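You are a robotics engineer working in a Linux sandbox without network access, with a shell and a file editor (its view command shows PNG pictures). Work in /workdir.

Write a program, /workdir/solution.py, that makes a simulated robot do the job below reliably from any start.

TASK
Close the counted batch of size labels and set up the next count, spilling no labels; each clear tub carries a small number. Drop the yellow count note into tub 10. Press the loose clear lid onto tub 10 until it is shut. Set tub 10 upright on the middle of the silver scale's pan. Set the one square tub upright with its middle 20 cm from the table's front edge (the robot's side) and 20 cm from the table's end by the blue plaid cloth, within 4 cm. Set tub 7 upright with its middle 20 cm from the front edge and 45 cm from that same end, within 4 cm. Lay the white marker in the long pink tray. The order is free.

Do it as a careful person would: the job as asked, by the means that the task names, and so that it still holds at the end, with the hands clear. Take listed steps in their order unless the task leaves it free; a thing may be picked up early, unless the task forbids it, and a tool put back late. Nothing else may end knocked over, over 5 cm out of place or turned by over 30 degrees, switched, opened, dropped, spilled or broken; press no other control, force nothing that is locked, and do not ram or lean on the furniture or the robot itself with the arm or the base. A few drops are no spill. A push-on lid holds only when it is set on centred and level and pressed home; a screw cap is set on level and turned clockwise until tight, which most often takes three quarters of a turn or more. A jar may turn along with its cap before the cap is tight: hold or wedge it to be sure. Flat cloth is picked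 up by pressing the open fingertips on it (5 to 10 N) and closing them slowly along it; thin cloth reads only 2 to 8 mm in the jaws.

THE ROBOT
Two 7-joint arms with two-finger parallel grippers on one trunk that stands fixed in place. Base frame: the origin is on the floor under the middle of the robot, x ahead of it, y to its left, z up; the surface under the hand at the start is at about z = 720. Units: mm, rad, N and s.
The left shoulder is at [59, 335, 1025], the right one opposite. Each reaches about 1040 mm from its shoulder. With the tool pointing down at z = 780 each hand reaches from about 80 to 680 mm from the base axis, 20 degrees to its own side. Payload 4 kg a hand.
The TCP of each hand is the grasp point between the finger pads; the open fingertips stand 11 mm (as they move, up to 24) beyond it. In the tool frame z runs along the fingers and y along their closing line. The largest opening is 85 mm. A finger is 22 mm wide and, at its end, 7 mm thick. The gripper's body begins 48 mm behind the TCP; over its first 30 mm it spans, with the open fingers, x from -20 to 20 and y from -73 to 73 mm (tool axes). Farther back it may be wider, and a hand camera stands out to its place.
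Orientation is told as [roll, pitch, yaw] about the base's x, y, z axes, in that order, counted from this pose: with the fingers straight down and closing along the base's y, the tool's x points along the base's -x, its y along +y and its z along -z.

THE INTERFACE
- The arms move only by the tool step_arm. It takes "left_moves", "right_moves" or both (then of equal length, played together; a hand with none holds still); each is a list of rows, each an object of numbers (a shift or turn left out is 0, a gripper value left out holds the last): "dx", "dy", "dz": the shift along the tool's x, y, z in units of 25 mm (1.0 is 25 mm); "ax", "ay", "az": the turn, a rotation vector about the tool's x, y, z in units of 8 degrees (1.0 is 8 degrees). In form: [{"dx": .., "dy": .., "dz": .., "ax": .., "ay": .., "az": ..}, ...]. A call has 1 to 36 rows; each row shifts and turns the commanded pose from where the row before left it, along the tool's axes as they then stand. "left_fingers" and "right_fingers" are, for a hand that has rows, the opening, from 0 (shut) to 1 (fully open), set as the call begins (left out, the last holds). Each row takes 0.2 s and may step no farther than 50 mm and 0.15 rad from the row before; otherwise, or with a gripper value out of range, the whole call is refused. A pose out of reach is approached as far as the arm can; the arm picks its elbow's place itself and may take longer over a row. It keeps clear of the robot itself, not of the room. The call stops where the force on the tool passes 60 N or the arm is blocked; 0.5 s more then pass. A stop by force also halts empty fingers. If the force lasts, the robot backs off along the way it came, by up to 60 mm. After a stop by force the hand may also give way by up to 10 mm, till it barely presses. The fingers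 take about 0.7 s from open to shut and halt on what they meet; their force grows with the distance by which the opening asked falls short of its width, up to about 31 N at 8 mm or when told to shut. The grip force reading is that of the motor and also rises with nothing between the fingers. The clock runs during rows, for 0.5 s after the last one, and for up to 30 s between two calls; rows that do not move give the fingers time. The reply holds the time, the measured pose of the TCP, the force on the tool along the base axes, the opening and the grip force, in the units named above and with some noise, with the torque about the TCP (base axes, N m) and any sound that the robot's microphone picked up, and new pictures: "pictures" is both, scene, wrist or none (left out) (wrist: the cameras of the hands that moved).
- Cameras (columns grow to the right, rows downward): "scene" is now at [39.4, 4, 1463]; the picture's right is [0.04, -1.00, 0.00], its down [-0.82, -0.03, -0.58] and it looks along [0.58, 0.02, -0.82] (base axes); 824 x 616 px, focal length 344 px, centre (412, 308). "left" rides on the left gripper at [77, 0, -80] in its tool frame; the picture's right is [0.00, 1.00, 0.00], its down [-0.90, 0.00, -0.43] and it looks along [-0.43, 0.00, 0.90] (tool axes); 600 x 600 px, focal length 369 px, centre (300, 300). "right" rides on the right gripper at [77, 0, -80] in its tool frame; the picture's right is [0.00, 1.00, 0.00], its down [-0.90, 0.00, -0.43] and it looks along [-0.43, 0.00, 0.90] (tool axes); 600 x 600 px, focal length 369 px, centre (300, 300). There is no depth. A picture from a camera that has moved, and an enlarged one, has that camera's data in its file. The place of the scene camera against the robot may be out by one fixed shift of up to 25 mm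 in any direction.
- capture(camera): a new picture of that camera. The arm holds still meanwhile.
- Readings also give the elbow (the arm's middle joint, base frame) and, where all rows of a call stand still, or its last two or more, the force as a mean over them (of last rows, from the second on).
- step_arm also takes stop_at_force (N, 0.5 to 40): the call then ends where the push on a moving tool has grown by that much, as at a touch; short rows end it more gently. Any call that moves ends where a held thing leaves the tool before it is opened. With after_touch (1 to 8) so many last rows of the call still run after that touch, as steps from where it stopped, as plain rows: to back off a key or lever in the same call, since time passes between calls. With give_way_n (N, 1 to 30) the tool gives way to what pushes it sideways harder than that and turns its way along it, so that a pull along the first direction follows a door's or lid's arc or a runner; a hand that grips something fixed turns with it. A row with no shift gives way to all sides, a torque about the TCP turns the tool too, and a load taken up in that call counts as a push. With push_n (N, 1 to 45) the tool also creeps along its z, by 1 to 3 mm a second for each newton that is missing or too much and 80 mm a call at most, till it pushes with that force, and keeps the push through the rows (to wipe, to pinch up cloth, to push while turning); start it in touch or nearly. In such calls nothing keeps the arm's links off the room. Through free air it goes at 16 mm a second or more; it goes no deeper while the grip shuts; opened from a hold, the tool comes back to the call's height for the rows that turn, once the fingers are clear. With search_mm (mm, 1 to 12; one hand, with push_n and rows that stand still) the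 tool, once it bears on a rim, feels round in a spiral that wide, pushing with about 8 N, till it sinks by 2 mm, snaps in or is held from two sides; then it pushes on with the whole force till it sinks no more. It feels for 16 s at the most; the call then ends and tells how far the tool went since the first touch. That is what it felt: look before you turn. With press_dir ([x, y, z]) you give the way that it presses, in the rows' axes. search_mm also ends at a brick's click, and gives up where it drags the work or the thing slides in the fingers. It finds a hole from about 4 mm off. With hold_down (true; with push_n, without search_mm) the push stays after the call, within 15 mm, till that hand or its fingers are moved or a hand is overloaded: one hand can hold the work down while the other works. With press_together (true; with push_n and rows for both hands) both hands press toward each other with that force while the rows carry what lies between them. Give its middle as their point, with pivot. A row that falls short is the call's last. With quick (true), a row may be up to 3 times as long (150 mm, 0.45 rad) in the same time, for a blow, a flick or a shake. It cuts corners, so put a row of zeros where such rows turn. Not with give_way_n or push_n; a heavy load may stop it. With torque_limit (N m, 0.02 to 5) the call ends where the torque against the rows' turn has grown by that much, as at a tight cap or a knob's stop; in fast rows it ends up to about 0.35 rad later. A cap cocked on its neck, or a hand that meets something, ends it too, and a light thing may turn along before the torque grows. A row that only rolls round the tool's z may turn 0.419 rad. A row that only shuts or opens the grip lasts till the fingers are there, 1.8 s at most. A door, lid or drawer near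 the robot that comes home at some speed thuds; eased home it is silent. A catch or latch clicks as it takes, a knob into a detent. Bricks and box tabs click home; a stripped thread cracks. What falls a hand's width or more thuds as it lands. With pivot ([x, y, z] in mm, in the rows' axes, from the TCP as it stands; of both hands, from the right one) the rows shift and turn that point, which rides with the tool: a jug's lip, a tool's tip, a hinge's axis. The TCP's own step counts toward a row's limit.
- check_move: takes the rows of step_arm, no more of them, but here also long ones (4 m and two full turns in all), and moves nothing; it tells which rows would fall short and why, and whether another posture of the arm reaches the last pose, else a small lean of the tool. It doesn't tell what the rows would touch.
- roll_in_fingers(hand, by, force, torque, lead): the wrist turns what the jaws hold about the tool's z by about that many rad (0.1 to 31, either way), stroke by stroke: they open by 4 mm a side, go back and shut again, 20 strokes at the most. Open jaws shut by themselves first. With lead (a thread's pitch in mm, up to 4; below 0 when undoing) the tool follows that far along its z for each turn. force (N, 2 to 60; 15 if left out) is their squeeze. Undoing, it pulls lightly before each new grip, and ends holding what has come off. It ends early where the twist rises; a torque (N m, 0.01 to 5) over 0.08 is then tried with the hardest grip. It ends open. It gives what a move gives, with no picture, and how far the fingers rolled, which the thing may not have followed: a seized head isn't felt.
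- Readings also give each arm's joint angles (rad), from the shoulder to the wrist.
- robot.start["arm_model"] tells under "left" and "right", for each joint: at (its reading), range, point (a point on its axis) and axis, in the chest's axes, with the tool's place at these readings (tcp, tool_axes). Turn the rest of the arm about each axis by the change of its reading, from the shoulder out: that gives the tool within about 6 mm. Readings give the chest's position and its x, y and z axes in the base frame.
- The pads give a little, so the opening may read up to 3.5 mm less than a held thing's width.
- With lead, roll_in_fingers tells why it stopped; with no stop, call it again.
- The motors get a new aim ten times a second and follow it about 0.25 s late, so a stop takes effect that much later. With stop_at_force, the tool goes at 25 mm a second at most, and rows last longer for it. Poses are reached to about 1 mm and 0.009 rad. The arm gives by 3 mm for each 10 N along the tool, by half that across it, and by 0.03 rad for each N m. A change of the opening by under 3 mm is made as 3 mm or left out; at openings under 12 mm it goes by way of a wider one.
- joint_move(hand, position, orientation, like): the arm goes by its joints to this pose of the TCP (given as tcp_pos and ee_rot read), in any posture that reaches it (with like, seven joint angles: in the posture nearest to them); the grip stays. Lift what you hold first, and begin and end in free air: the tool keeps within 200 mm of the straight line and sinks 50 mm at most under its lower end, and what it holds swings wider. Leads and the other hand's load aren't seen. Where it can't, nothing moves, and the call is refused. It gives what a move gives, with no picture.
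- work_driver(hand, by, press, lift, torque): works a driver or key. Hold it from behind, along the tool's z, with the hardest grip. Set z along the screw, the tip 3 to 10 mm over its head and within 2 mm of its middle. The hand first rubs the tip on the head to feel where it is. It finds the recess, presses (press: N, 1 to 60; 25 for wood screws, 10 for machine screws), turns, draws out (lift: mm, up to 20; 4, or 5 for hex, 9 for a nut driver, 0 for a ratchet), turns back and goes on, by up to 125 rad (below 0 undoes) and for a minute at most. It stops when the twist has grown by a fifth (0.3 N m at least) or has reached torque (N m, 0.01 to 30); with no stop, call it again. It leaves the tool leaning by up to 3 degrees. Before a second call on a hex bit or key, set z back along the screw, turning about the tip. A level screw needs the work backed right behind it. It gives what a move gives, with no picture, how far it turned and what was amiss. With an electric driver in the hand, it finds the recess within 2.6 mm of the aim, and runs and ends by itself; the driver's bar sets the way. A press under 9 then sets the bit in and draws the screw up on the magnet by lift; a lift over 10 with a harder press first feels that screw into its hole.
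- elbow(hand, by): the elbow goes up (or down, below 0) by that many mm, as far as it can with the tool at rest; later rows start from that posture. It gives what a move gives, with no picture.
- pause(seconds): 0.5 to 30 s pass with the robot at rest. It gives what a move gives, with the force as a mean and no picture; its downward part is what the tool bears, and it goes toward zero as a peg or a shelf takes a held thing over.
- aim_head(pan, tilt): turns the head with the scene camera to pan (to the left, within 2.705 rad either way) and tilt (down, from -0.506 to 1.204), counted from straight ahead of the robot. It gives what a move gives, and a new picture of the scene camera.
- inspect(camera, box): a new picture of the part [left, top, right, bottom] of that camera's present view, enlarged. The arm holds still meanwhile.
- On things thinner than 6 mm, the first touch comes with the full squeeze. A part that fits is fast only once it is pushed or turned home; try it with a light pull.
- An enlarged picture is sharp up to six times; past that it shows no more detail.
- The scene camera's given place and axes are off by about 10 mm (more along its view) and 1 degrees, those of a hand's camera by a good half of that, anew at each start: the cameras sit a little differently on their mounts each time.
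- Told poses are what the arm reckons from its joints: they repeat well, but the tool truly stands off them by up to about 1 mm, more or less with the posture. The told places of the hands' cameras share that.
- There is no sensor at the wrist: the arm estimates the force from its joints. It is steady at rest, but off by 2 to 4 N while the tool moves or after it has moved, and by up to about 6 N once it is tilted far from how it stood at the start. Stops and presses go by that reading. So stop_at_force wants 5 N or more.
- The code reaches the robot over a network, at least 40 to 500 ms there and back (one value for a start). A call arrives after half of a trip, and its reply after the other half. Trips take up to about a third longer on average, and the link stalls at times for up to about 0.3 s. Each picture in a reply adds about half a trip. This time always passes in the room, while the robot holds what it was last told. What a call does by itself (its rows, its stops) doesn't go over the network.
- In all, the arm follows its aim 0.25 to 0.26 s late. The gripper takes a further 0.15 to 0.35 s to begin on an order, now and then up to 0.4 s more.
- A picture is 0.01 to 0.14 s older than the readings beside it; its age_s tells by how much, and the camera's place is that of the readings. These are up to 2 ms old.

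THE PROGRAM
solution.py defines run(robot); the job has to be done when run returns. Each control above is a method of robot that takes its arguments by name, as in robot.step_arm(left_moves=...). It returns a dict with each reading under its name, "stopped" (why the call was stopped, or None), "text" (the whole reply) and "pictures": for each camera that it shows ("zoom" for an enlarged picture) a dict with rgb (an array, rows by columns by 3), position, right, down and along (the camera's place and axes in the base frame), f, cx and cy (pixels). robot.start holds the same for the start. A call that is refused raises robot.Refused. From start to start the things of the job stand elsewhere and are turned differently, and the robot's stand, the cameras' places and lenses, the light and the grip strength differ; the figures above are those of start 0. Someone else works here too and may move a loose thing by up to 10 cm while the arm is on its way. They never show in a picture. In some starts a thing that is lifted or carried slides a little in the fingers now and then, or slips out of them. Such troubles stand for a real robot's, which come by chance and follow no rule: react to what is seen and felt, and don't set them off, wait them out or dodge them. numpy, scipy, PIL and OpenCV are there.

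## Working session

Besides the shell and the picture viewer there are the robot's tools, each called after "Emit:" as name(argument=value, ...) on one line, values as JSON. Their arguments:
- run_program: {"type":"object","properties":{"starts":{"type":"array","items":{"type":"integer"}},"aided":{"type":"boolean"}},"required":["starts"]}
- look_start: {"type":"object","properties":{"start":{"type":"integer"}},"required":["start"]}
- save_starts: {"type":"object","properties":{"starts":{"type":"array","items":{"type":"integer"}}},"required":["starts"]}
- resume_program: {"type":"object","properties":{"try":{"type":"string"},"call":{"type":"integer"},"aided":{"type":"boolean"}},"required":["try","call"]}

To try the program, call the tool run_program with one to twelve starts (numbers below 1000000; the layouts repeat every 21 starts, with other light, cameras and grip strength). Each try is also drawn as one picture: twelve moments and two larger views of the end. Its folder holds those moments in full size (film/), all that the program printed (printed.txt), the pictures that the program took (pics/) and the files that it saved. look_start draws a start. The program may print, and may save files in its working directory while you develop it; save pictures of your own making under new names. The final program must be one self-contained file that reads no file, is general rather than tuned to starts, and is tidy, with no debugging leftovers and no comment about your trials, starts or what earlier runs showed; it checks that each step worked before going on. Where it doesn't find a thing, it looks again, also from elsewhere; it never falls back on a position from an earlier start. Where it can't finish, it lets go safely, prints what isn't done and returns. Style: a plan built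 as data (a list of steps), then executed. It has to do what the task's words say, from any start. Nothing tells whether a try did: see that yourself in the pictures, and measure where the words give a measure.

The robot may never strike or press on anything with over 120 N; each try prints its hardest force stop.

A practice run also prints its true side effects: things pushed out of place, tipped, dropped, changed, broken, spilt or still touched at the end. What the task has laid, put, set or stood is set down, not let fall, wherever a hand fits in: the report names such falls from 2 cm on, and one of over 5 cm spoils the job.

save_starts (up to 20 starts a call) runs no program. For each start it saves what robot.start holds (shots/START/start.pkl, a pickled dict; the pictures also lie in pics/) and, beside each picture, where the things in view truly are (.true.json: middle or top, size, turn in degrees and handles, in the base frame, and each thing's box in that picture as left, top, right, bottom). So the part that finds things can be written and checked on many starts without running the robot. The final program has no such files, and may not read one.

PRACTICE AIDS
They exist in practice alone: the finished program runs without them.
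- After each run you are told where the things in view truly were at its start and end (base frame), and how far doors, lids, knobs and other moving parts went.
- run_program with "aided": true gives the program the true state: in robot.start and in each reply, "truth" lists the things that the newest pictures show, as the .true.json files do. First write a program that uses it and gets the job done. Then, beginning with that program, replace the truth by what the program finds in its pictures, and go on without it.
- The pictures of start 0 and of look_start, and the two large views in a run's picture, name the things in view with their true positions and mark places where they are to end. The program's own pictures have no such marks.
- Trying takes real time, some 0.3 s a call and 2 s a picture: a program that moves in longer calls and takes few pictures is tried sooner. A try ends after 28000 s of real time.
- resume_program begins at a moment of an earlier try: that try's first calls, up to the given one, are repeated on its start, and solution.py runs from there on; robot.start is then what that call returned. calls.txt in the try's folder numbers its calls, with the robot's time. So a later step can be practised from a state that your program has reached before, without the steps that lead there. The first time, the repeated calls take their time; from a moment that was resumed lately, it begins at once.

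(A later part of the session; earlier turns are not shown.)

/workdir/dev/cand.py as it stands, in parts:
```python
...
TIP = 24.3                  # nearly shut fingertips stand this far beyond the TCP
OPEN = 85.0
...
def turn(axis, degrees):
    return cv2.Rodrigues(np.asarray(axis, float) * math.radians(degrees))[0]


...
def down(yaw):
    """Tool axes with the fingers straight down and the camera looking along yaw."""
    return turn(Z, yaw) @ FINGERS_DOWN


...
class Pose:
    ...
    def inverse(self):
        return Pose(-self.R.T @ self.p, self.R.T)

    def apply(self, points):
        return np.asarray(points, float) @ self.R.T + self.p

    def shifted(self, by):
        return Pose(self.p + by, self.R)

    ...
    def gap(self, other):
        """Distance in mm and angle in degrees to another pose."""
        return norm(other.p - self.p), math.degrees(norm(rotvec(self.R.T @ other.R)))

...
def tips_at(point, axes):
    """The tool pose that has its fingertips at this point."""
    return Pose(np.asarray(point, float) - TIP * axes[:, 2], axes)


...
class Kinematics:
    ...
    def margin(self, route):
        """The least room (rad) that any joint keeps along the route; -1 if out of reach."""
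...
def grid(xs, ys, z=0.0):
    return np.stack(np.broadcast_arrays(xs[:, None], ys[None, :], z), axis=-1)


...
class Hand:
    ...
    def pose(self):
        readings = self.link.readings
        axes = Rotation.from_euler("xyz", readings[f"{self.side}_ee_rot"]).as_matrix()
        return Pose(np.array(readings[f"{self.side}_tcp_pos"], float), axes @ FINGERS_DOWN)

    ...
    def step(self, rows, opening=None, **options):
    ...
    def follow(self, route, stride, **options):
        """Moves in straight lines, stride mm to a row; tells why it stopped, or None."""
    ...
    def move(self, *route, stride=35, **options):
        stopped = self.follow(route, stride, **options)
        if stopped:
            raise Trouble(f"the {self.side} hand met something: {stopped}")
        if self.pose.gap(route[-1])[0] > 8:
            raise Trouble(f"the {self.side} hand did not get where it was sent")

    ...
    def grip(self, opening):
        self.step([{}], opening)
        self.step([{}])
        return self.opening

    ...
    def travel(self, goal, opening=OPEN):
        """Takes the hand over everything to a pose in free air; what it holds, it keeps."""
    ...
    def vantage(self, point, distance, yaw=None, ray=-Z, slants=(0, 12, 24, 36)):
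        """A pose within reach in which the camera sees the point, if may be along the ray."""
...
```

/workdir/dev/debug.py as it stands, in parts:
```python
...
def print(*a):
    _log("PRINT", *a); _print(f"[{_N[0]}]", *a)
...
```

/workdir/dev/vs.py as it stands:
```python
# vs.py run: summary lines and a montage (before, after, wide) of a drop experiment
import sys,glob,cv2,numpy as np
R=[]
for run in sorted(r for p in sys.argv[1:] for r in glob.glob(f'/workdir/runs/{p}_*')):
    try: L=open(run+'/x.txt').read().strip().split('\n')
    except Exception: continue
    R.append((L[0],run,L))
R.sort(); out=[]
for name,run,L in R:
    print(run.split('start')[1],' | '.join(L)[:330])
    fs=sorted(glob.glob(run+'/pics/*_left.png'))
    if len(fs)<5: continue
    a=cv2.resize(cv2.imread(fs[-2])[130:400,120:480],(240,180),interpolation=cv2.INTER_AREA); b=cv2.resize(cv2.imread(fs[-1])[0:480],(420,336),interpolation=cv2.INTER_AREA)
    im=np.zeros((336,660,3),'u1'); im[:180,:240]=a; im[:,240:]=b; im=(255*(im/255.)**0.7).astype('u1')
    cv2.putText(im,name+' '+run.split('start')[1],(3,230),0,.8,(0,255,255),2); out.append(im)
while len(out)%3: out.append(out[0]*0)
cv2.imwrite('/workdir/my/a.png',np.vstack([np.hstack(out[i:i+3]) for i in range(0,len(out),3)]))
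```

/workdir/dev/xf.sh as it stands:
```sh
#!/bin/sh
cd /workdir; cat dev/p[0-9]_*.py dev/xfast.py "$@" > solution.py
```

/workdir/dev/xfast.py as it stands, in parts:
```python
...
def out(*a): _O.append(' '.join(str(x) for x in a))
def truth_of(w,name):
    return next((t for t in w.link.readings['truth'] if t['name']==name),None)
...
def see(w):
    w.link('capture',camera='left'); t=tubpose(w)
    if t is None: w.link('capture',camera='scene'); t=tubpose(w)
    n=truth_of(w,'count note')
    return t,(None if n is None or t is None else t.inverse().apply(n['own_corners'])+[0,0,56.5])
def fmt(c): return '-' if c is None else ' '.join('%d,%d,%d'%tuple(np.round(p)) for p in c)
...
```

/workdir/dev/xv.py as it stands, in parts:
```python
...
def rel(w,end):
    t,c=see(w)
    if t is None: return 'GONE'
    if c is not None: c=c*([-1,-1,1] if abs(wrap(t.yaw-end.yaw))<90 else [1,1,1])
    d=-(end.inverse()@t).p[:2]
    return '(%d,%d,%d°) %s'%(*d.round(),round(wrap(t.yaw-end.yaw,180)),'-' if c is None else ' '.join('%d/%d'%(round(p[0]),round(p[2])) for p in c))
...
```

View /workdir/my/a.png

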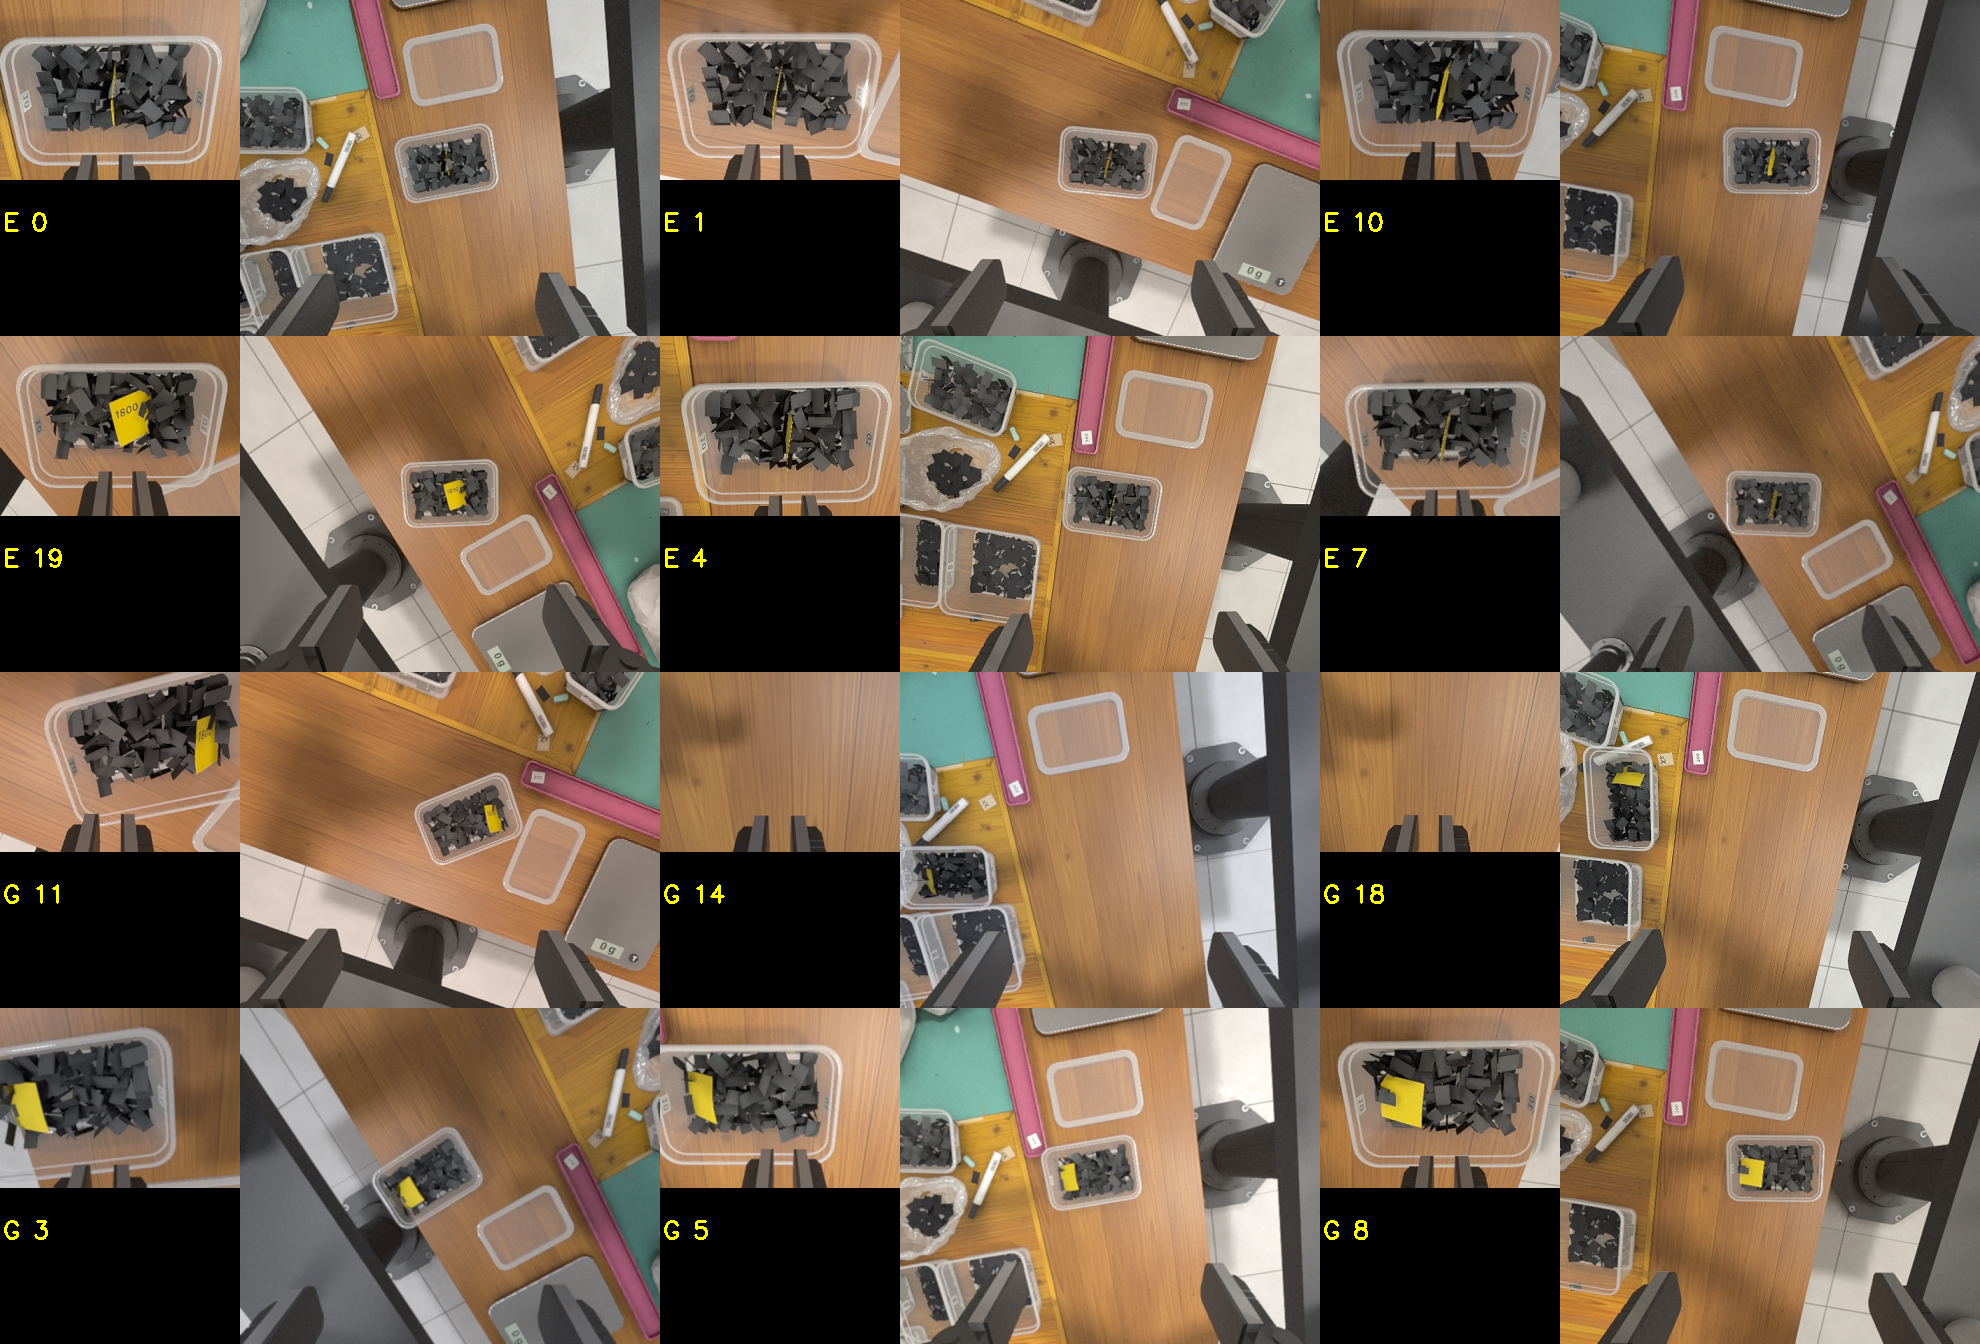

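```bash
cd /workdir && cat > /tmp/v.py <<'E'
def predicted(w):
    c=w.carried[1].inverse().apply(grid(np.array([-23.,23]),np.array([-23.,23])).reshape(-1,3))-TIP*Z
    c=np.c_[c[:,0],0*c[:,0],np.sign(c[:,2])*np.hypot(c[:,1],c[:,2])]
    c=c[np.argsort(-c[:,2])][:2]; return c[np.argsort(c[:,0])]
def upright(w,h,tub,fz,levelled,stride,opening=10):
    c=h.pose.inverse().apply(truth_of(w,'count note')['own_corners'])-TIP*Z
    c=c[np.argsort(-c[:,2])][:2]; c=c[np.argsort(c[:,0])]; p=predicted(w)
    out('true',fmt(c),'pred',fmt(p))
    skew=math.degrees(math.atan2(p[1,2]-p[0,2],p[1,0]-p[0,0]))*levelled
    W=[]
    for flip in (90,-90):
        ax=down(flip)@turn(Y,skew); q=p@ax.T; foot=np.r_[q.mean(0)[:2],q[:,2].min()]
        drop=tub@tips_at((fz-56.5)*Z-foot,ax)
        W.append([h.pose,tub@tips_at(76*Z,down(flip)),drop.shifted(65*Z),drop])
    W.sort(key=lambda w:w[0].gap(w[1])[1]); way=max(W,key=lambda w:min(h.arm.margin(w),0.25)); end=tub
    h.move(*way[1:3],stride=25)
    h.move(way[3].shifted((32-fz)*Z),stride=10,stop_at_force=8); h.move(way[3],stride=stride)
    out('low',rel(w,end)); h.taken_at=None; h.step([{}],opening); h.step([{}]); out('open',rel(w,end))
    h.move(h.pose.shifted(30*Z),stride=8)
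    R=down(h.pose.facing)
    for s in (1,-1):
        t=see(w)[0]
        if t is None: break
        g=tips_at(t.apply([0,s*51,0]),R); h.move(g.shifted(14*Z),stride=15); h.grip(0)
        h.follow([g.shifted(-4*Z)],2.5,stop_at_force=5); w.link('pause',seconds=3); h.move(g.shifted(14*Z),stride=5); w.link('pause',seconds=2)
        out('touch',rel(w,end))
    h.move(way[1],stride=25); rel(w,end)
    h.travel(h.vantage(end.p,430),OPEN); w.link('capture',camera='left')
VARIANTS=[('E1',upright,(6,1,1.5)),('E2',upright,(9,1,1.5))]
E
rm -f /tmp/ticket; dev/xf.sh dev/xv.py /tmp/v.py; python3 -c "
import numpy as np,solution as S
print(S.grid(np.array([-23.,23]),np.array([-23.,23])).shape)
import math
p=np.array([[-23,0,30],[23,0,38.]]); sk=math.degrees(math.atan2(8,46)); print(p@(S.down(90)@S.turn(S.Y,sk)).T)"; sed -i 's/\[:330\]/[:400]/' dev/vs.py
```

```text
(2, 2, 3)
[[  0.   17.5 -33.5]
 [ -0.  -29.2 -33.5]]
```

Emit:
run_program(starts=[1,2,3,6,7,9,12,13,16,18,19,20], aided=true)

```text
start 1: the program ran to its end; ended at 107 s after 58 calls; force stops 0; side effects: none; picture: runs/113_start1/film.png
truly, at the start (base frame, mm): count note middle [540.0, 310.0, 721.0], its own corners [[511.0, 323.0, 722.0], [526.0, 282.0, 722.0], [569.0, 297.0, 720.0], [554.0, 338.0, 720.0]], 100% lying open; number 10 tub middle [482.0, 89.0, 749.0], turned 14.0 degrees; kitchen scale pan top [488.0, -250.0, 738.0], turned -90.0 degrees; marker pen middle [734.0, 58.0, 727.0], turned -37.0 degrees; pen tray top [625.0, -185.0, 724.0], turned -90.0 degrees; number 7 tub middle [828.0, -34.0, 742.0], turned -101.0 degrees; square number 8 tub middle [750.0, 256.0, 756.0], turned -90.0 degrees; tub lid middle [500.0, -70.0, 723.0], turned -90.0 degrees; kitchen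 scale middle [470.0, -250.0, 729.0], turned -90.0 degrees; kitchen scale tare button middle [384.0, -305.0, 739.0], slid to -0.0 (shut 0.0, open 2.0); long pink tray middle [625.0, -185.0, 725.0], turned -90.0 degrees; count slip middle [626.0, -3.0, 724.0], its own corners [[615.0, 5.0, 725.0], [620.0, -16.0, 725.0], [638.0, -12.0, 725.0], [633.0, 10.0, 725.0]], 100% lying open; tape tag middle [683.0, 10.0, 721.0], turned -72.0 degrees
truly, at the end (base frame, mm): count note middle [484.0, 85.0, 739.0], its own corners [[458.0, 95.0, 753.0], [467.0, 60.0, 729.0], [510.0, 74.0, 724.0], [501.0, 109.0, 749.0]], 94% lying open; number 10 tub middle [482.0, 89.0, 749.0], turned 14.0 degrees; kitchen scale pan top [488.0, -250.0, 738.0], turned -90.0 degrees; marker pen middle [734.0, 58.0, 727.0], turned -37.0 degrees; pen tray top [625.0, -185.0, 724.0], turned -90.0 degrees; number 7 tub middle [828.0, -34.0, 742.0], turned -101.0 degrees; square number 8 tub middle [750.0, 256.0, 756.0], turned -90.0 degrees; kitchen scale tare button middle [384.0, -305.0, 739.0], slid to -0.0 (shut 0.0, open 2.0); kitchen scale middle [470.0, -250.0, 729.0], turned -90.0 degrees
truly, parts that move: kitchen scale tare button slides from 0 (shut) to 2 (open) mm: -0 at the start, -0 to -0 on the way, -0 at the end

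start 2: the program ran to its end; ended at 109 s after 58 calls; force stops 0; side effects: none; picture: runs/113_start2/film.png
truly, at the start (base frame, mm): count note middle [540.0, 260.0, 721.0], its own corners [[511.0, 273.0, 722.0], [526.0, 232.0, 722.0], [569.0, 247.0, 720.0], [554.0, 288.0, 720.0]], 100% lying open; number 10 tub middle [502.0, 44.0, 749.0], turned 12.0 degrees; kitchen scale pan top [488.0, -300.0, 738.0], turned -90.0 degrees; marker pen middle [734.0, 8.0, 727.0], turned -37.0 degrees; pen tray top [616.0, -240.0, 724.0], turned -90.0 degrees; number 7 tub middle [828.0, -84.0, 742.0], turned -101.0 degrees; square number 8 tub middle [750.0, 206.0, 756.0], turned -90.0 degrees; tub lid middle [500.0, -120.0, 723.0], turned -90.0 degrees; kitchen scale middle [470.0, -300.0, 729.0], turned -90.0 degrees; kitchen scale tare button middle [384.0, -355.0, 739.0], slid to -0.0 (shut 0.0, open 2.0); long pink tray middle [616.0, -240.0, 725.0], turned -90.0 degrees; count slip middle [616.0, -58.0, 724.0], its own corners [[604.0, -50.0, 725.0], [610.0, -71.0, 725.0], [627.0, -67.0, 725.0], [622.0, -45.0, 725.0]], 100% lying open
truly, at the end (base frame, mm): count note middle [502.0, 44.0, 746.0], its own corners [[480.0, 37.0, 768.0], [479.0, 38.0, 724.0], [524.0, 49.0, 724.0], [524.0, 48.0, 768.0]], 13% lying open; number 10 tub middle [501.0, 44.0, 749.0], turned 12.0 degrees; kitchen scale pan top [488.0, -300.0, 738.0], turned -90.0 degrees; marker pen middle [734.0, 8.0, 727.0], turned -37.0 degrees; pen tray top [616.0, -240.0, 724.0], turned -90.0 degrees; number 7 tub middle [828.0, -84.0, 742.0], turned -101.0 degrees; square number 8 tub middle [750.0, 206.0, 756.0], turned -90.0 degrees; kitchen scale tare button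 middle [384.0, -355.0, 739.0], slid to -0.0 (shut 0.0, open 2.0); kitchen scale middle [470.0, -300.0, 729.0], turned -90.0 degrees; filled mailing bag middle [720.0, -413.0, 765.0]
truly, parts that move: kitchen scale tare button slides from 0 (shut) to 2 (open) mm: -0 at the start, -0 to -0 on the way, -0 at the end

start 3: the program ran to its end; ended at 111 s after 58 calls; force stops 0; side effects: none; picture: runs/113_start3/film.png
truly, at the start (base frame, mm): count note middle [490.0, 310.0, 721.0], its own corners [[461.0, 323.0, 722.0], [476.0, 282.0, 722.0], [519.0, 297.0, 720.0], [504.0, 338.0, 720.0]], 100% lying open; number 10 tub middle [378.0, 97.0, 749.0], turned -96.0 degrees; kitchen scale pan top [438.0, -250.0, 738.0], turned -90.0 degrees; marker pen middle [684.0, 58.0, 727.0], turned -37.0 degrees; pen tray top [575.0, -185.0, 724.0], turned -90.0 degrees; number 7 tub middle [778.0, -34.0, 742.0], turned -101.0 degrees; square number 8 tub middle [700.0, 256.0, 756.0], turned -90.0 degrees; tub lid middle [450.0, -70.0, 723.0], turned -90.0 degrees; kitchen scale middle [420.0, -250.0, 729.0], turned -90.0 degrees; long pink tray middle [575.0, -185.0, 725.0], turned -90.0 degrees; kitchen scale tare button middle [334.0, -305.0, 739.0], slid to -0.0 (shut 0.0, open 2.0); xxxl size label middle [648.0, 293.0, 727.0], its own corners [[653.0, 306.0, 725.0], [639.0, 304.0, 725.0], [642.0, 280.0, 727.0], [656.0, 282.0, 728.0]], 100% lying open; xxxl size label middle [655.0, 286.0, 730.0], its own corners [[659.0, 272.0, 731.0], [668.0, 282.0, 733.0], [652.0, 299.0, 728.0], [642.0, 289.0, 728.0]], 100% lying open; xxxl size label middle [650.0, 264.0, 729.0], its own corners [[659.0, 274.0, 730.0], [645.0, 277.0, 729.0], [641.0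, 253.0, 728.0], [654.0, 251.0, 730.0]], 100% lying open; xxxl size label middle [664.0, 306.0, 728.0], its own corners [[653.0, 315.0, 727.0], [651.0, 301.0, 728.0], [674.0, 297.0, 729.0], [677.0, 310.0, 728.0]], 100% lying open; xxxl size label middle [657.0, 258.0, 731.0], its own corners [[649.0, 247.0, 732.0], [643.0, 259.0, 732.0], [665.0, 269.0, 730.0], [671.0, 256.0, 730.0]], 100% lying open
truly, at the end (base frame, mm): count note middle [377.0, 98.0, 746.0], its own corners [[371.0, 76.0, 768.0], [374.0, 75.0, 724.0], [383.0, 120.0, 724.0], [380.0, 121.0, 768.0]], 18% lying open; number 10 tub middle [378.0, 98.0, 749.0], turned -96.0 degrees; marker pen middle [684.0, 58.0, 727.0], turned -37.0 degrees; pen tray top [575.0, -185.0, 724.0], turned -90.0 degrees; number 7 tub middle [778.0, -34.0, 742.0], turned -101.0 degrees; square number 8 tub middle [700.0, 256.0, 756.0], turned -90.0 degrees; kitchen scale tare button middle [334.0, -305.0, 739.0], slid to -0.0 (shut 0.0, open 2.0); kitchen scale middle [420.0, -250.0, 729.0], turned -90.0 degrees; filled mailing bag middle [670.0, -363.0, 765.0]
truly, parts that move: kitchen scale tare button slides from 0 (shut) to 2 (open) mm: -0 at the start, -0 to -0 on the way, -0 at the end

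start 6: the program ran to its end; ended at 115 s after 58 calls; force stops 0; side effects: none; picture: runs/113_start6/film.png
truly, at the start (base frame, mm): count note middle [540.0, 260.0, 721.0], its own corners [[511.0, 273.0, 722.0], [526.0, 232.0, 722.0], [569.0, 247.0, 720.0], [554.0, 288.0, 720.0]], 100% lying open; number 10 tub middle [474.0, 54.0, 749.0], turned -67.0 degrees; kitchen scale pan top [488.0, -300.0, 738.0], turned -90.0 degrees; marker pen middle [734.0, 8.0, 727.0], turned -37.0 degrees; pen tray top [626.0, -235.0, 724.0], turned -90.0 degrees; number 7 tub middle [828.0, -84.0, 742.0], turned -101.0 degrees; square number 8 tub middle [749.0, 207.0, 756.0], turned -90.0 degrees; xxxl size label middle [692.0, 182.0, 728.0], its own corners [[698.0, 194.0, 730.0], [686.0, 194.0, 725.0], [685.0, 170.0, 726.0], [698.0, 170.0, 733.0]], 100% lying open; xxxl size label middle [700.0, 214.0, 729.0], its own corners [[709.0, 224.0, 730.0], [695.0, 227.0, 729.0], [691.0, 203.0, 728.0], [704.0, 201.0, 730.0]], 100% lying open; xxxl size label middle [698.0, 174.0, 729.0], its own corners [[694.0, 187.0, 727.0], [707.0, 185.0, 731.0], [703.0, 161.0, 731.0], [690.0, 163.0, 728.0]], 100% lying open; xxxl size label middle [699.0, 176.0, 728.0], its own corners [[709.0, 167.0, 730.0], [712.0, 181.0, 730.0], [690.0, 186.0, 725.0], [687.0, 172.0, 725.0]], 100% lying open; xxl size label middle [701.0, 198.0, 727.0], its own corners [[703.0, 184.0, 726.0], [690.0, 190.0, 725.0], [699.0, 212.0, 728.0], [712.0, 206.0, 728.0]], 100% lying open; xxxl size label middle [707.0, 208.0, 731.0], its own corners [[699.0, 197.0, 732.0], [693.0, 210.0, 732.0], [715.0, 219.0, 730.0], [721.0, 206.0, 730.0]], 100% lying open; xxxl size label middle [697.0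, 243.0, 727.0], its own corners [[703.0, 256.0, 725.0], [689.0, 254.0, 725.0], [692.0, 230.0, 727.0], [706.0, 232.0, 728.0]], 100% lying open; xxxl size label middle [705.0, 236.0, 730.0], its own corners [[709.0, 222.0, 731.0], [718.0, 232.0, 733.0], [702.0, 249.0, 728.0], [692.0, 239.0, 728.0]], 100% lying open; xxxl size label middle [711.0, 207.0, 732.0], its own corners [[698.0, 205.0, 733.0], [707.0, 194.0, 734.0], [725.0, 210.0, 730.0], [715.0, 221.0, 731.0]], 100% lying open
truly, at the end (base frame, mm): count note middle [468.0, 53.0, 734.0], its own corners [[493.0, 68.0, 746.0], [451.0, 80.0, 737.0], [442.0, 37.0, 725.0], [484.0, 25.0, 733.0]], 100% lying open; number 10 tub middle [471.0, 59.0, 749.0], turned -67.0 degrees; marker pen middle [734.0, 8.0, 727.0], turned -37.0 degrees; number 7 tub middle [828.0, -84.0, 742.0], turned -101.0 degrees; square number 8 tub middle [749.0, 207.0, 756.0], turned -90.0 degrees; kitchen scale tare button middle [384.0, -355.0, 739.0], slid to -0.0 (shut 0.0, open 2.0); kitchen scale middle [470.0, -300.0, 729.0], turned -90.0 degrees; filled mailing bag middle [720.0, -413.0, 765.0]
truly, parts that move: kitchen scale tare button slides from 0 (shut) to 2 (open) mm: -0 at the start, -0 to -0 on the way, -0 at the end

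start 7: the program ran to its end; ended at 111 s after 58 calls; force stops 0; side effects: none; picture: runs/113_start7/film.png
truly, at the start (base frame, mm): count note middle [490.0, 310.0, 721.0], its own corners [[461.0, 323.0, 722.0], [476.0, 282.0, 722.0], [519.0, 297.0, 720.0], [504.0, 338.0, 720.0]], 100% lying open; number 10 tub middle [380.0, 99.0, 749.0], turned -123.0 degrees; kitchen scale pan top [438.0, -250.0, 738.0], turned -90.0 degrees; marker pen middle [684.0, 58.0, 727.0], turned -37.0 degrees; pen tray top [575.0, -185.0, 724.0], turned -90.0 degrees; number 7 tub middle [778.0, -34.0, 742.0], turned -101.0 degrees; square number 8 tub middle [700.0, 256.0, 756.0], turned -90.0 degrees; tub lid middle [450.0, -70.0, 723.0], turned -90.0 degrees; kitchen scale middle [420.0, -250.0, 729.0], turned -90.0 degrees; long pink tray middle [575.0, -185.0, 725.0], turned -90.0 degrees; kitchen scale tare button middle [334.0, -305.0, 739.0], slid to -0.0 (shut 0.0, open 2.0); count slip middle [576.0, -3.0, 724.0], its own corners [[565.0, 5.0, 725.0], [570.0, -16.0, 725.0], [588.0, -12.0, 725.0], [583.0, 10.0, 725.0]], 100% lying open; xxxl size label middle [648.0, 293.0, 727.0], its own corners [[653.0, 306.0, 725.0], [639.0, 304.0, 725.0], [642.0, 280.0, 727.0], [656.0, 282.0, 728.0]], 100% lying open; xxxl size label middle [655.0, 286.0, 730.0], its own corners [[659.0, 272.0, 731.0], [668.0, 282.0, 733.0], [652.0, 299.0, 728.0], [642.0, 289.0, 728.0]], 100% lying open; xxxl size label middle [650.0, 264.0, 729.0], its own corners [[659.0, 274.0, 730.0], [645.0, 277.0, 729.0], [641.0, 253.0, 728.0], [654.0, 251.0, 730.0]], 100% lying open; xxxl size label middle [657.0, 258.0, 731.0], its own corners [[649.0, 247.0, 732.0], [643.0, 259.0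, 732.0], [665.0, 269.0, 730.0], [671.0, 256.0, 730.0]], 100% lying open
truly, at the end (base frame, mm): count note middle [379.0, 97.0, 746.0], its own corners [[364.0, 80.0, 768.0], [368.0, 77.0, 724.0], [395.0, 114.0, 724.0], [393.0, 115.0, 768.0]], 21% lying open; number 10 tub middle [380.0, 98.0, 749.0], turned -123.0 degrees; marker pen middle [684.0, 58.0, 727.0], turned -37.0 degrees; pen tray top [575.0, -185.0, 724.0], turned -90.0 degrees; number 7 tub middle [778.0, -34.0, 742.0], turned -101.0 degrees; square number 8 tub middle [700.0, 256.0, 756.0], turned -90.0 degrees; kitchen scale tare button middle [334.0, -305.0, 739.0], slid to -0.0 (shut 0.0, open 2.0); kitchen scale middle [420.0, -250.0, 729.0], turned -90.0 degrees; filled mailing bag middle [670.0, -363.0, 765.0]
truly, parts that move: kitchen scale tare button slides from 0 (shut) to 2 (open) mm: -0 at the start, -0 to -0 on the way, -0 at the end

start 9: the program ran to its end; ended at 111 s after 58 calls; force stops 0; side effects: none; picture: runs/113_start9/film.png
truly, at the start (base frame, mm): count note middle [540.0, 210.0, 721.0], its own corners [[511.0, 223.0, 722.0], [526.0, 182.0, 722.0], [569.0, 197.0, 720.0], [554.0, 238.0, 720.0]], 100% lying open; number 10 tub middle [507.0, -11.0, 749.0], turned 4.0 degrees; kitchen scale pan top [488.0, -350.0, 738.0], turned -90.0 degrees; marker pen middle [734.0, -42.0, 727.0], turned -37.0 degrees; pen tray top [625.0, -285.0, 724.0], turned -90.0 degrees; number 7 tub middle [828.0, -134.0, 742.0], turned -101.0 degrees; square number 8 tub middle [750.0, 156.0, 756.0], turned -90.0 degrees; tub lid middle [500.0, -170.0, 723.0], turned -90.0 degrees; xxxl size label middle [692.0, 132.0, 728.0], its own corners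 [[698.0, 144.0, 730.0], [686.0, 143.0, 725.0], [685.0, 120.0, 726.0], [698.0, 120.0, 733.0]], 100% lying open; xxxl size label middle [700.0, 164.0, 729.0], its own corners [[709.0, 174.0, 730.0], [695.0, 177.0, 729.0], [691.0, 153.0, 728.0], [704.0, 151.0, 730.0]], 100% lying open; kitchen scale middle [470.0, -350.0, 729.0], turned -90.0 degrees; xxxl size label middle [697.0, 193.0, 727.0], its own corners [[703.0, 206.0, 725.0], [689.0, 204.0, 725.0], [692.0, 180.0, 727.0], [706.0, 182.0, 728.0]], 100% lying open; xxxl size label middle [705.0, 186.0, 730.0], its own corners [[709.0, 172.0, 731.0], [718.0, 182.0, 733.0], [702.0, 199.0, 728.0], [692.0, 189.0, 728.0]], 100% lying open; xxxl size label middle [707.0, 158.0, 731.0], its own corners [[699.0, 147.0, 732.0], [693.0, 159.0, 732.0], [715.0, 169.0, 730.0], [721.0, 156.0, 730.0]], 100% lying open; xxxl size label middle [698.0, 124.0, 729.0], its own corners [[694.0, 137.0, 727.0], [707.0, 135.0, 731.0], [703.0, 111.0, 731.0], [690.0, 113.0, 728.0]], 100% lying open; xxxl size label middle [700.0, 182.0, 726.0], its own corners [[712.0, 174.0, 726.0], [699.0, 169.0, 728.0], [689.0, 190.0, 725.0], [702.0, 196.0, 726.0]], 100% lying open
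truly, at the end (base frame, mm): count note middle [510.0, -13.0, 746.0], its own corners [[487.0, -16.0, 768.0], [487.0, -15.0, 724.0], [533.0, -12.0, 724.0], [533.0, -13.0, 768.0]], 13% lying open; number 10 tub middle [506.0, -11.0, 749.0], turned 4.0 degrees; kitchen scale pan top [488.0, -350.0, 738.0], turned -90.0 degrees; marker pen middle [734.0, -42.0, 727.0], turned -37.0 degrees; pen tray top [625.0, -285.0, 724.0], turned -90.0 degrees; number 7 tub middle [828.0, -134.0, 742.0], turned -101.0 degrees; square number 8 tub middle [750.0, 156.0, 756.0], turned -90.0 degrees; kitchen scale tare button middle [384.0, -405.0, 739.0], slid to -0.0 (shut 0.0, open 2.0); kitchen scale middle [470.0, -350.0, 729.0], turned -90.0 degrees; filled mailing bag middle [720.0, -463.0, 765.0]
truly, parts that move: kitchen scale tare button slides from 0 (shut) to 2 (open) mm: -0 at the start, -0 to -0 on the way, -0 at the end

start 12: the program ran to its end; ended at 110 s after 58 calls; force stops 0; side effects: none; picture: runs/113_start12/film.png
truly, at the start (base frame, mm): count note middle [490.0, 260.0, 721.0], its own corners [[461.0, 273.0, 722.0], [476.0, 232.0, 722.0], [519.0, 247.0, 720.0], [504.0, 288.0, 720.0]], 100% lying open; number 10 tub middle [438.0, 46.0, 749.0], turned 71.0 degrees; kitchen scale pan top [438.0, -300.0, 738.0], turned -90.0 degrees; marker pen middle [684.0, 8.0, 727.0], turned -37.0 degrees; pen tray top [575.0, -235.0, 724.0], turned -90.0 degrees; number 7 tub middle [778.0, -84.0, 742.0], turned -101.0 degrees; square number 8 tub middle [700.0, 206.0, 756.0], turned -90.0 degrees; tub lid middle [450.0, -120.0, 723.0], turned -90.0 degrees; xxxl size label middle [642.0, 182.0, 728.0], its own corners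 [[648.0, 194.0, 730.0], [636.0, 193.0, 725.0], [635.0, 170.0, 726.0], [648.0, 170.0, 733.0]], 100% lying open; xxxl size label middle [650.0, 214.0, 729.0], its own corners [[659.0, 224.0, 730.0], [645.0, 227.0, 729.0], [641.0, 203.0, 728.0], [654.0, 201.0, 730.0]], 100% lying open; xxxl size label middle [648.0, 174.0, 729.0], its own corners [[644.0, 187.0, 727.0], [657.0, 185.0, 731.0], [653.0, 161.0, 731.0], [640.0, 163.0, 728.0]], 100% lying open; xxxl size label middle [657.0, 208.0, 731.0], its own corners [[649.0, 197.0, 732.0], [643.0, 209.0, 732.0], [665.0, 219.0, 730.0], [671.0, 206.0, 730.0]], 100% lying open; xxxl size label middle [655.0, 236.0, 730.0], its own corners [[659.0, 222.0, 731.0], [668.0, 232.0, 733.0], [652.0, 249.0, 728.0], [642.0, 239.0, 728.0]], 100% lying open; xxxl size label middle [661.0, 207.0, 732.0], its own corners [[648.0, 205.0, 733.0], [657.0, 194.0, 734.0], [675.0, 210.0, 730.0], [665.0, 221.0, 731.0]], 100% lying open; xxl size label middle [651.0, 198.0, 727.0], its own corners [[653.0, 184.0, 726.0], [640.0, 190.0, 725.0], [649.0, 212.0, 728.0], [662.0, 206.0, 728.0]], 100% lying open; xxxl size label middle [649.0, 176.0, 728.0], its own corners [[659.0, 167.0, 730.0], [662.0, 181.0, 730.0], [640.0, 185.0, 725.0], [637.0, 172.0, 725.0]], 100% lying open
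truly, at the end (base frame, mm): count note middle [437.0, 48.0, 746.0], its own corners [[429.0, 27.0, 768.0], [432.0, 26.0, 724.0], [447.0, 69.0, 724.0], [443.0, 70.0, 768.0]], 19% lying open; number 10 tub middle [438.0, 47.0, 749.0], turned 71.0 degrees; kitchen scale pan top [438.0, -300.0, 738.0], turned -90.0 degrees; marker pen middle [684.0, 8.0, 727.0], turned -37.0 degrees; pen tray top [575.0, -235.0, 724.0], turned -90.0 degrees; number 7 tub middle [778.0, -84.0, 742.0], turned -101.0 degrees; square number 8 tub middle [700.0, 206.0, 756.0], turned -90.0 degrees; kitchen scale tare button middle [334.0, -355.0, 739.0], slid to -0.0 (shut 0.0, open 2.0); kitchen scale middle [420.0, -300.0, 729.0], turned -90.0 degrees; filled mailing bag middle [670.0, -413.0, 765.0]
truly, parts that move: kitchen scale tare button slides from 0 (shut) to 2 (open) mm: -0 at the start, -0 to -0 on the way, -0 at the end

start 13: the program ran to its end; ended at 106 s after 58 calls; force stops 0; side effects: none; picture: runs/113_start13/film.png
truly, at the start (base frame, mm): count note middle [540.0, 210.0, 721.0], its own corners [[511.0, 223.0, 722.0], [526.0, 182.0, 722.0], [569.0, 197.0, 720.0], [554.0, 238.0, 720.0]], 100% lying open; number 10 tub middle [505.0, -27.0, 749.0], turned 98.0 degrees; kitchen scale pan top [488.0, -350.0, 738.0], turned -90.0 degrees; marker pen middle [734.0, -42.0, 727.0], turned -37.0 degrees; pen tray top [626.0, -285.0, 724.0], turned -90.0 degrees; number 7 tub middle [828.0, -134.0, 742.0], turned -101.0 degrees; square number 8 tub middle [749.0, 157.0, 756.0], turned -90.0 degrees; kitchen scale middle [470.0, -350.0, 729.0], turned -90.0 degrees; tub lid middle [500.0, -170.0, 723.0], turned -90.0 degrees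; long pink tray middle [626.0, -285.0, 725.0], turned -90.0 degrees; kitchen scale tare button middle [384.0, -405.0, 739.0], slid to -0.0 (shut 0.0, open 2.0); xxxl size label middle [700.0, 164.0, 729.0], its own corners [[709.0, 174.0, 730.0], [695.0, 177.0, 729.0], [691.0, 153.0, 728.0], [704.0, 151.0, 730.0]], 100% lying open; xxxl size label middle [692.0, 132.0, 728.0], its own corners [[698.0, 144.0, 730.0], [686.0, 144.0, 725.0], [685.0, 120.0, 726.0], [698.0, 120.0, 733.0]], 100% lying open; xxxl size label middle [697.0, 193.0, 727.0], its own corners [[703.0, 206.0, 725.0], [689.0, 204.0, 725.0], [692.0, 180.0, 727.0], [706.0, 182.0, 728.0]], 100% lying open; xxxl size label middle [705.0, 186.0, 730.0], its own corners [[709.0, 172.0, 731.0], [718.0, 182.0, 733.0], [702.0, 199.0, 728.0], [692.0, 189.0, 728.0]], 100% lying open; xxxl size label middle [700.0, 183.0, 726.0], its own corners [[712.0, 175.0, 726.0], [699.0, 169.0, 728.0], [689.0, 190.0, 725.0], [702.0, 196.0, 726.0]], 100% lying open
truly, at the end (base frame, mm): count note middle [504.0, -24.0, 746.0], its own corners [[500.0, -2.0, 768.0], [499.0, -2.0, 724.0], [508.0, -47.0, 724.0], [508.0, -47.0, 768.0]], 13% lying open; number 10 tub middle [505.0, -26.0, 749.0], turned 98.0 degrees; marker pen middle [734.0, -42.0, 727.0], turned -37.0 degrees; number 7 tub middle [828.0, -134.0, 742.0], turned -101.0 degrees; square number 8 tub middle [749.0, 157.0, 756.0], turned -90.0 degrees; kitchen scale tare button middle [384.0, -405.0, 739.0], slid to -0.0 (shut 0.0, open 2.0); kitchen scale middle [470.0, -350.0, 729.0], turned -90.0 degrees; filled mailing bag middle [720.0, -463.0, 765.0]
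truly, parts that move: kitchen scale tare button slides from 0 (shut) to 2 (open) mm: -0 at the start, -0 to -0 on the way, -0 at the end

start 16: the program ran to its end; ended at 103 s after 58 calls; force stops 0; side effects: none; picture: runs/113_start16/film.png
truly, at the start (base frame, mm): count note middle [540.0, 260.0, 721.0], its own corners [[511.0, 273.0, 722.0], [526.0, 232.0, 722.0], [569.0, 247.0, 720.0], [554.0, 288.0, 720.0]], 100% lying open; number 10 tub middle [473.0, 37.0, 749.0], turned -66.0 degrees; kitchen scale pan top [488.0, -300.0, 738.0], turned -90.0 degrees; marker pen middle [734.0, 8.0, 727.0], turned -37.0 degrees; pen tray top [625.0, -235.0, 724.0], turned -90.0 degrees; number 7 tub middle [828.0, -84.0, 742.0], turned -101.0 degrees; square number 8 tub middle [750.0, 206.0, 756.0], turned -90.0 degrees; xxxl size label middle [697.0, 243.0, 727.0], its own corners [[703.0, 256.0, 725.0], [689.0, 254.0, 725.0], [692.0, 230.0, 727.0], [706.0, 232.0, 728.0]], 100% lying open; tub lid middle [500.0, -120.0, 723.0], turned -90.0 degrees; xxxl size label middle [700.0, 214.0, 729.0], its own corners [[709.0, 224.0, 730.0], [695.0, 227.0, 729.0], [691.0, 203.0, 728.0], [704.0, 201.0, 730.0]], 100% lying open; xxxl size label middle [692.0, 182.0, 728.0], its own corners [[698.0, 194.0, 730.0], [686.0, 193.0, 725.0], [685.0, 170.0, 726.0], [698.0, 170.0, 733.0]], 100% lying open; xxxl size label middle [705.0, 236.0, 730.0], its own corners [[709.0, 222.0, 731.0], [718.0, 232.0, 733.0], [702.0, 249.0, 728.0], [692.0, 239.0, 728.0]], 100% lying open; xxxl size label middle [707.0, 208.0, 731.0], its own corners [[699.0, 197.0, 732.0], [693.0, 209.0, 732.0], [715.0, 219.0, 730.0], [721.0, 206.0, 730.0]], 100% lying open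; xxl size label middle [701.0, 198.0, 727.0], its own corners [[703.0, 184.0, 726.0], [690.0, 190.0, 725.0], [699.0, 212.0, 728.0], [712.0, 206.0, 728.0]], 100% lying open; xxxl size label middle [711.0, 207.0, 732.0], its own corners [[698.0, 204.0, 733.0], [707.0, 194.0, 734.0], [725.0, 210.0, 730.0], [715.0, 221.0, 731.0]], 100% lying open; xxxl size label middle [698.0, 174.0, 729.0], its own corners [[694.0, 187.0, 727.0], [707.0, 185.0, 731.0], [703.0, 161.0, 731.0], [690.0, 163.0, 728.0]], 100% lying open
truly, at the end (base frame, mm): count note middle [472.0, 36.0, 746.0], its own corners [[459.0, 55.0, 768.0], [461.0, 56.0, 724.0], [484.0, 16.0, 724.0], [482.0, 15.0, 768.0]], 16% lying open; number 10 tub middle [472.0, 38.0, 749.0], turned -66.0 degrees; marker pen middle [734.0, 8.0, 727.0], turned -37.0 degrees; number 7 tub middle [828.0, -84.0, 742.0], turned -101.0 degrees; square number 8 tub middle [750.0, 206.0, 756.0], turned -90.0 degrees; kitchen scale tare button middle [384.0, -355.0, 739.0], slid to -0.0 (shut 0.0, open 2.0); kitchen scale middle [470.0, -300.0, 729.0], turned -90.0 degrees; filled mailing bag middle [720.0, -413.0, 765.0]
truly, parts that move: kitchen scale tare button slides from 0 (shut) to 2 (open) mm: -0 at the start, -0 to -0 on the way, -0 at the end

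start 18: the program ran to its end; ended at 95 s after 58 calls; force stops 0; side effects: none; picture: runs/113_start18/film.png
truly, at the start (base frame, mm): count note middle [540.0, 310.0, 721.0], its own corners [[511.0, 323.0, 722.0], [526.0, 282.0, 722.0], [569.0, 297.0, 720.0], [554.0, 338.0, 720.0]], 100% lying open; number 10 tub middle [487.0, 102.0, 749.0], turned -87.0 degrees; kitchen scale pan top [488.0, -250.0, 738.0], turned -90.0 degrees; marker pen middle [734.0, 58.0, 727.0], turned -37.0 degrees; pen tray top [625.0, -185.0, 724.0], turned -90.0 degrees; number 7 tub middle [828.0, -34.0, 742.0], turned -101.0 degrees; square number 8 tub middle [750.0, 256.0, 756.0], turned -90.0 degrees; kitchen scale middle [470.0, -250.0, 729.0], turned -90.0 degrees; tub lid middle [500.0, -70.0, 723.0], turned -90.0 degrees; kitchen scale tare button middle [384.0, -305.0, 739.0], slid to -0.0 (shut 0.0, open 2.0); long pink tray middle [625.0, -185.0, 725.0], turned -90.0 degrees; xxxl size label middle [698.0, 293.0, 727.0], its own corners [[703.0, 306.0, 725.0], [689.0, 304.0, 725.0], [692.0, 280.0, 727.0], [706.0, 282.0, 728.0]], 100% lying open; xxxl size label middle [700.0, 264.0, 729.0], its own corners [[709.0, 274.0, 730.0], [695.0, 277.0, 729.0], [691.0, 253.0, 728.0], [704.0, 251.0, 730.0]], 100% lying open; xxxl size label middle [705.0, 286.0, 730.0], its own corners [[709.0, 272.0, 731.0], [718.0, 282.0, 733.0], [702.0, 299.0, 728.0], [692.0, 289.0, 728.0]], 100% lying open; xxxl size label middle [692.0, 232.0, 728.0], its own corners [[699.0, 244.0, 730.0], [686.0, 243.0, 725.0], [685.0, 220.0, 726.0], [698.0, 220.0, 733.0]], 100% lying open; xxxl size label middle [707.0, 258.0, 731.0], its own corners [[699.0, 247.0, 732.0],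 [693.0, 259.0, 732.0], [715.0, 269.0, 730.0], [721.0, 256.0, 730.0]], 100% lying open
truly, at the end (base frame, mm): number 10 tub middle [487.0, 100.0, 749.0], turned -87.0 degrees; marker pen middle [734.0, 58.0, 727.0], turned -37.0 degrees; number 7 tub middle [828.0, -34.0, 742.0], turned -101.0 degrees; square number 8 tub middle [750.0, 256.0, 756.0], turned -90.0 degrees; kitchen scale middle [470.0, -250.0, 729.0], turned -90.0 degrees
truly, parts that move: kitchen scale tare button slides from 0 (shut) to 2 (open) mm: -0 at the start, -0 to -0 on the way, -0 at the end

start 19: the program ran to its end; ended at 114 s after 58 calls; force stops 0; side effects: none; picture: runs/113_start19/film.png
truly, at the start (base frame, mm): count note middle [540.0, 310.0, 721.0], its own corners [[511.0, 323.0, 722.0], [526.0, 282.0, 722.0], [569.0, 297.0, 720.0], [554.0, 338.0, 720.0]], 100% lying open; number 10 tub middle [465.0, 86.0, 749.0], turned -118.0 degrees; kitchen scale pan top [488.0, -250.0, 738.0], turned -90.0 degrees; marker pen middle [734.0, 58.0, 727.0], turned -37.0 degrees; pen tray top [625.0, -185.0, 724.0], turned -90.0 degrees; number 7 tub middle [828.0, -34.0, 742.0], turned -101.0 degrees; work table top [715.0, -300.0, 720.0], turned -90.0 degrees; square number 8 tub middle [750.0, 256.0, 756.0], turned -90.0 degrees; kitchen scale middle [470.0, -250.0, 729.0], turned -90.0 degrees; tub lid middle [500.0, -70.0, 723.0], turned -90.0 degrees; long pink tray middle [625.0, -185.0, 725.0], turned -90.0 degrees; kitchen scale tare button middle [384.0, -305.0, 739.0], slid to -0.0 (shut 0.0, open 2.0); xxxl size label middle [692.0, 232.0, 728.0], its own corners [[699.0, 244.0, 730.0], [686.0, 243.0, 725.0], [685.0, 220.0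, 726.0], [698.0, 220.0, 733.0]], 100% lying open; xxxl size label middle [698.0, 224.0, 729.0], its own corners [[694.0, 237.0, 727.0], [707.0, 235.0, 731.0], [703.0, 211.0, 731.0], [690.0, 213.0, 728.0]], 100% lying open; xxxl size label middle [699.0, 226.0, 728.0], its own corners [[709.0, 217.0, 730.0], [712.0, 231.0, 730.0], [690.0, 235.0, 725.0], [687.0, 222.0, 725.0]], 100% lying open; count slip middle [626.0, -3.0, 724.0], its own corners [[615.0, 5.0, 725.0], [620.0, -16.0, 725.0], [638.0, -12.0, 725.0], [633.0, 10.0, 725.0]], 100% lying open
truly, at the end (base frame, mm): count note middle [466.0, 79.0, 735.0], its own corners [[444.0, 60.0, 746.0], [482.0, 53.0, 725.0], [491.0, 98.0, 727.0], [452.0, 104.0, 748.0]], 99% lying open; number 10 tub middle [464.0, 86.0, 749.0], turned -118.0 degrees; kitchen scale pan top [488.0, -250.0, 738.0], turned -90.0 degrees; marker pen middle [734.0, 58.0, 727.0], turned -37.0 degrees; pen tray top [625.0, -185.0, 724.0], turned -90.0 degrees; number 7 tub middle [828.0, -34.0, 742.0], turned -101.0 degrees; square number 8 tub middle [750.0, 256.0, 756.0], turned -90.0 degrees; kitchen scale tare button middle [384.0, -305.0, 739.0], slid to -0.0 (shut 0.0, open 2.0); kitchen scale middle [470.0, -250.0, 729.0], turned -90.0 degrees
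truly, parts that move: kitchen scale tare button slides from 0 (shut) to 2 (open) mm: -0 at the start, -0 to -0 on the way, -0 at the end

start 20: the program ran to its end; ended at 99 s after 58 calls; force stops 0; side effects: none; picture: runs/113_start20/film.png
truly, at the start (base frame, mm): count note middle [540.0, 260.0, 721.0], its own corners [[511.0, 273.0, 722.0], [526.0, 232.0, 722.0], [569.0, 247.0, 720.0], [554.0, 288.0, 720.0]], 100% lying open; number 10 tub middle [484.0, 52.0, 749.0], turned -82.0 degrees; kitchen scale pan top [488.0, -300.0, 738.0], turned -90.0 degrees; marker pen middle [734.0, 8.0, 727.0], turned -37.0 degrees; pen tray top [625.0, -235.0, 724.0], turned -90.0 degrees; number 7 tub middle [828.0, -84.0, 742.0], turned -101.0 degrees; square number 8 tub middle [750.0, 206.0, 756.0], turned -90.0 degrees; kitchen scale middle [470.0, -300.0, 729.0], turned -90.0 degrees; kitchen scale tare button middle [384.0, -355.0, 739.0], slid to -0.0 (shut 0.0, open 2.0); tub lid middle [500.0, -120.0, 723.0], turned -90.0 degrees; long pink tray middle [625.0, -235.0, 725.0], turned -90.0 degrees; xxxl size label middle [692.0, 182.0, 728.0], its own corners [[698.0, 194.0, 730.0], [686.0, 193.0, 725.0], [685.0, 170.0, 726.0], [698.0, 170.0, 733.0]], 100% lying open; xxxl size label middle [700.0, 214.0, 729.0], its own corners [[709.0, 224.0, 730.0], [695.0, 227.0, 729.0], [691.0, 203.0, 728.0], [704.0, 201.0, 730.0]], 100% lying open; xxxl size label middle [697.0, 243.0, 727.0], its own corners [[703.0, 256.0, 725.0], [689.0, 254.0, 725.0], [692.0, 230.0, 727.0], [706.0, 232.0, 728.0]], 100% lying open; xxxl size label middle [698.0, 174.0, 729.0], its own corners [[694.0, 187.0, 727.0], [707.0, 185.0, 731.0], [703.0, 161.0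, 731.0], [690.0, 163.0, 728.0]], 100% lying open; xxxl size label middle [707.0, 208.0, 731.0], its own corners [[699.0, 197.0, 732.0], [693.0, 209.0, 732.0], [715.0, 219.0, 730.0], [721.0, 206.0, 730.0]], 100% lying open
truly, at the end (base frame, mm): number 10 tub middle [484.0, 52.0, 749.0], turned -82.0 degrees; marker pen middle [734.0, 8.0, 727.0], turned -37.0 degrees; number 7 tub middle [828.0, -84.0, 742.0], turned -101.0 degrees; square number 8 tub middle [750.0, 206.0, 756.0], turned -90.0 degrees; kitchen scale tare button middle [384.0, -355.0, 739.0], slid to -0.0 (shut 0.0, open 2.0); kitchen scale middle [470.0, -300.0, 729.0], turned -90.0 degrees; filled mailing bag middle [720.0, -413.0, 765.0]
truly, parts that move: kitchen scale tare button slides from 0 (shut) to 2 (open) mm: -0 at the start, -0 to -0 on the way, -0 at the end
```

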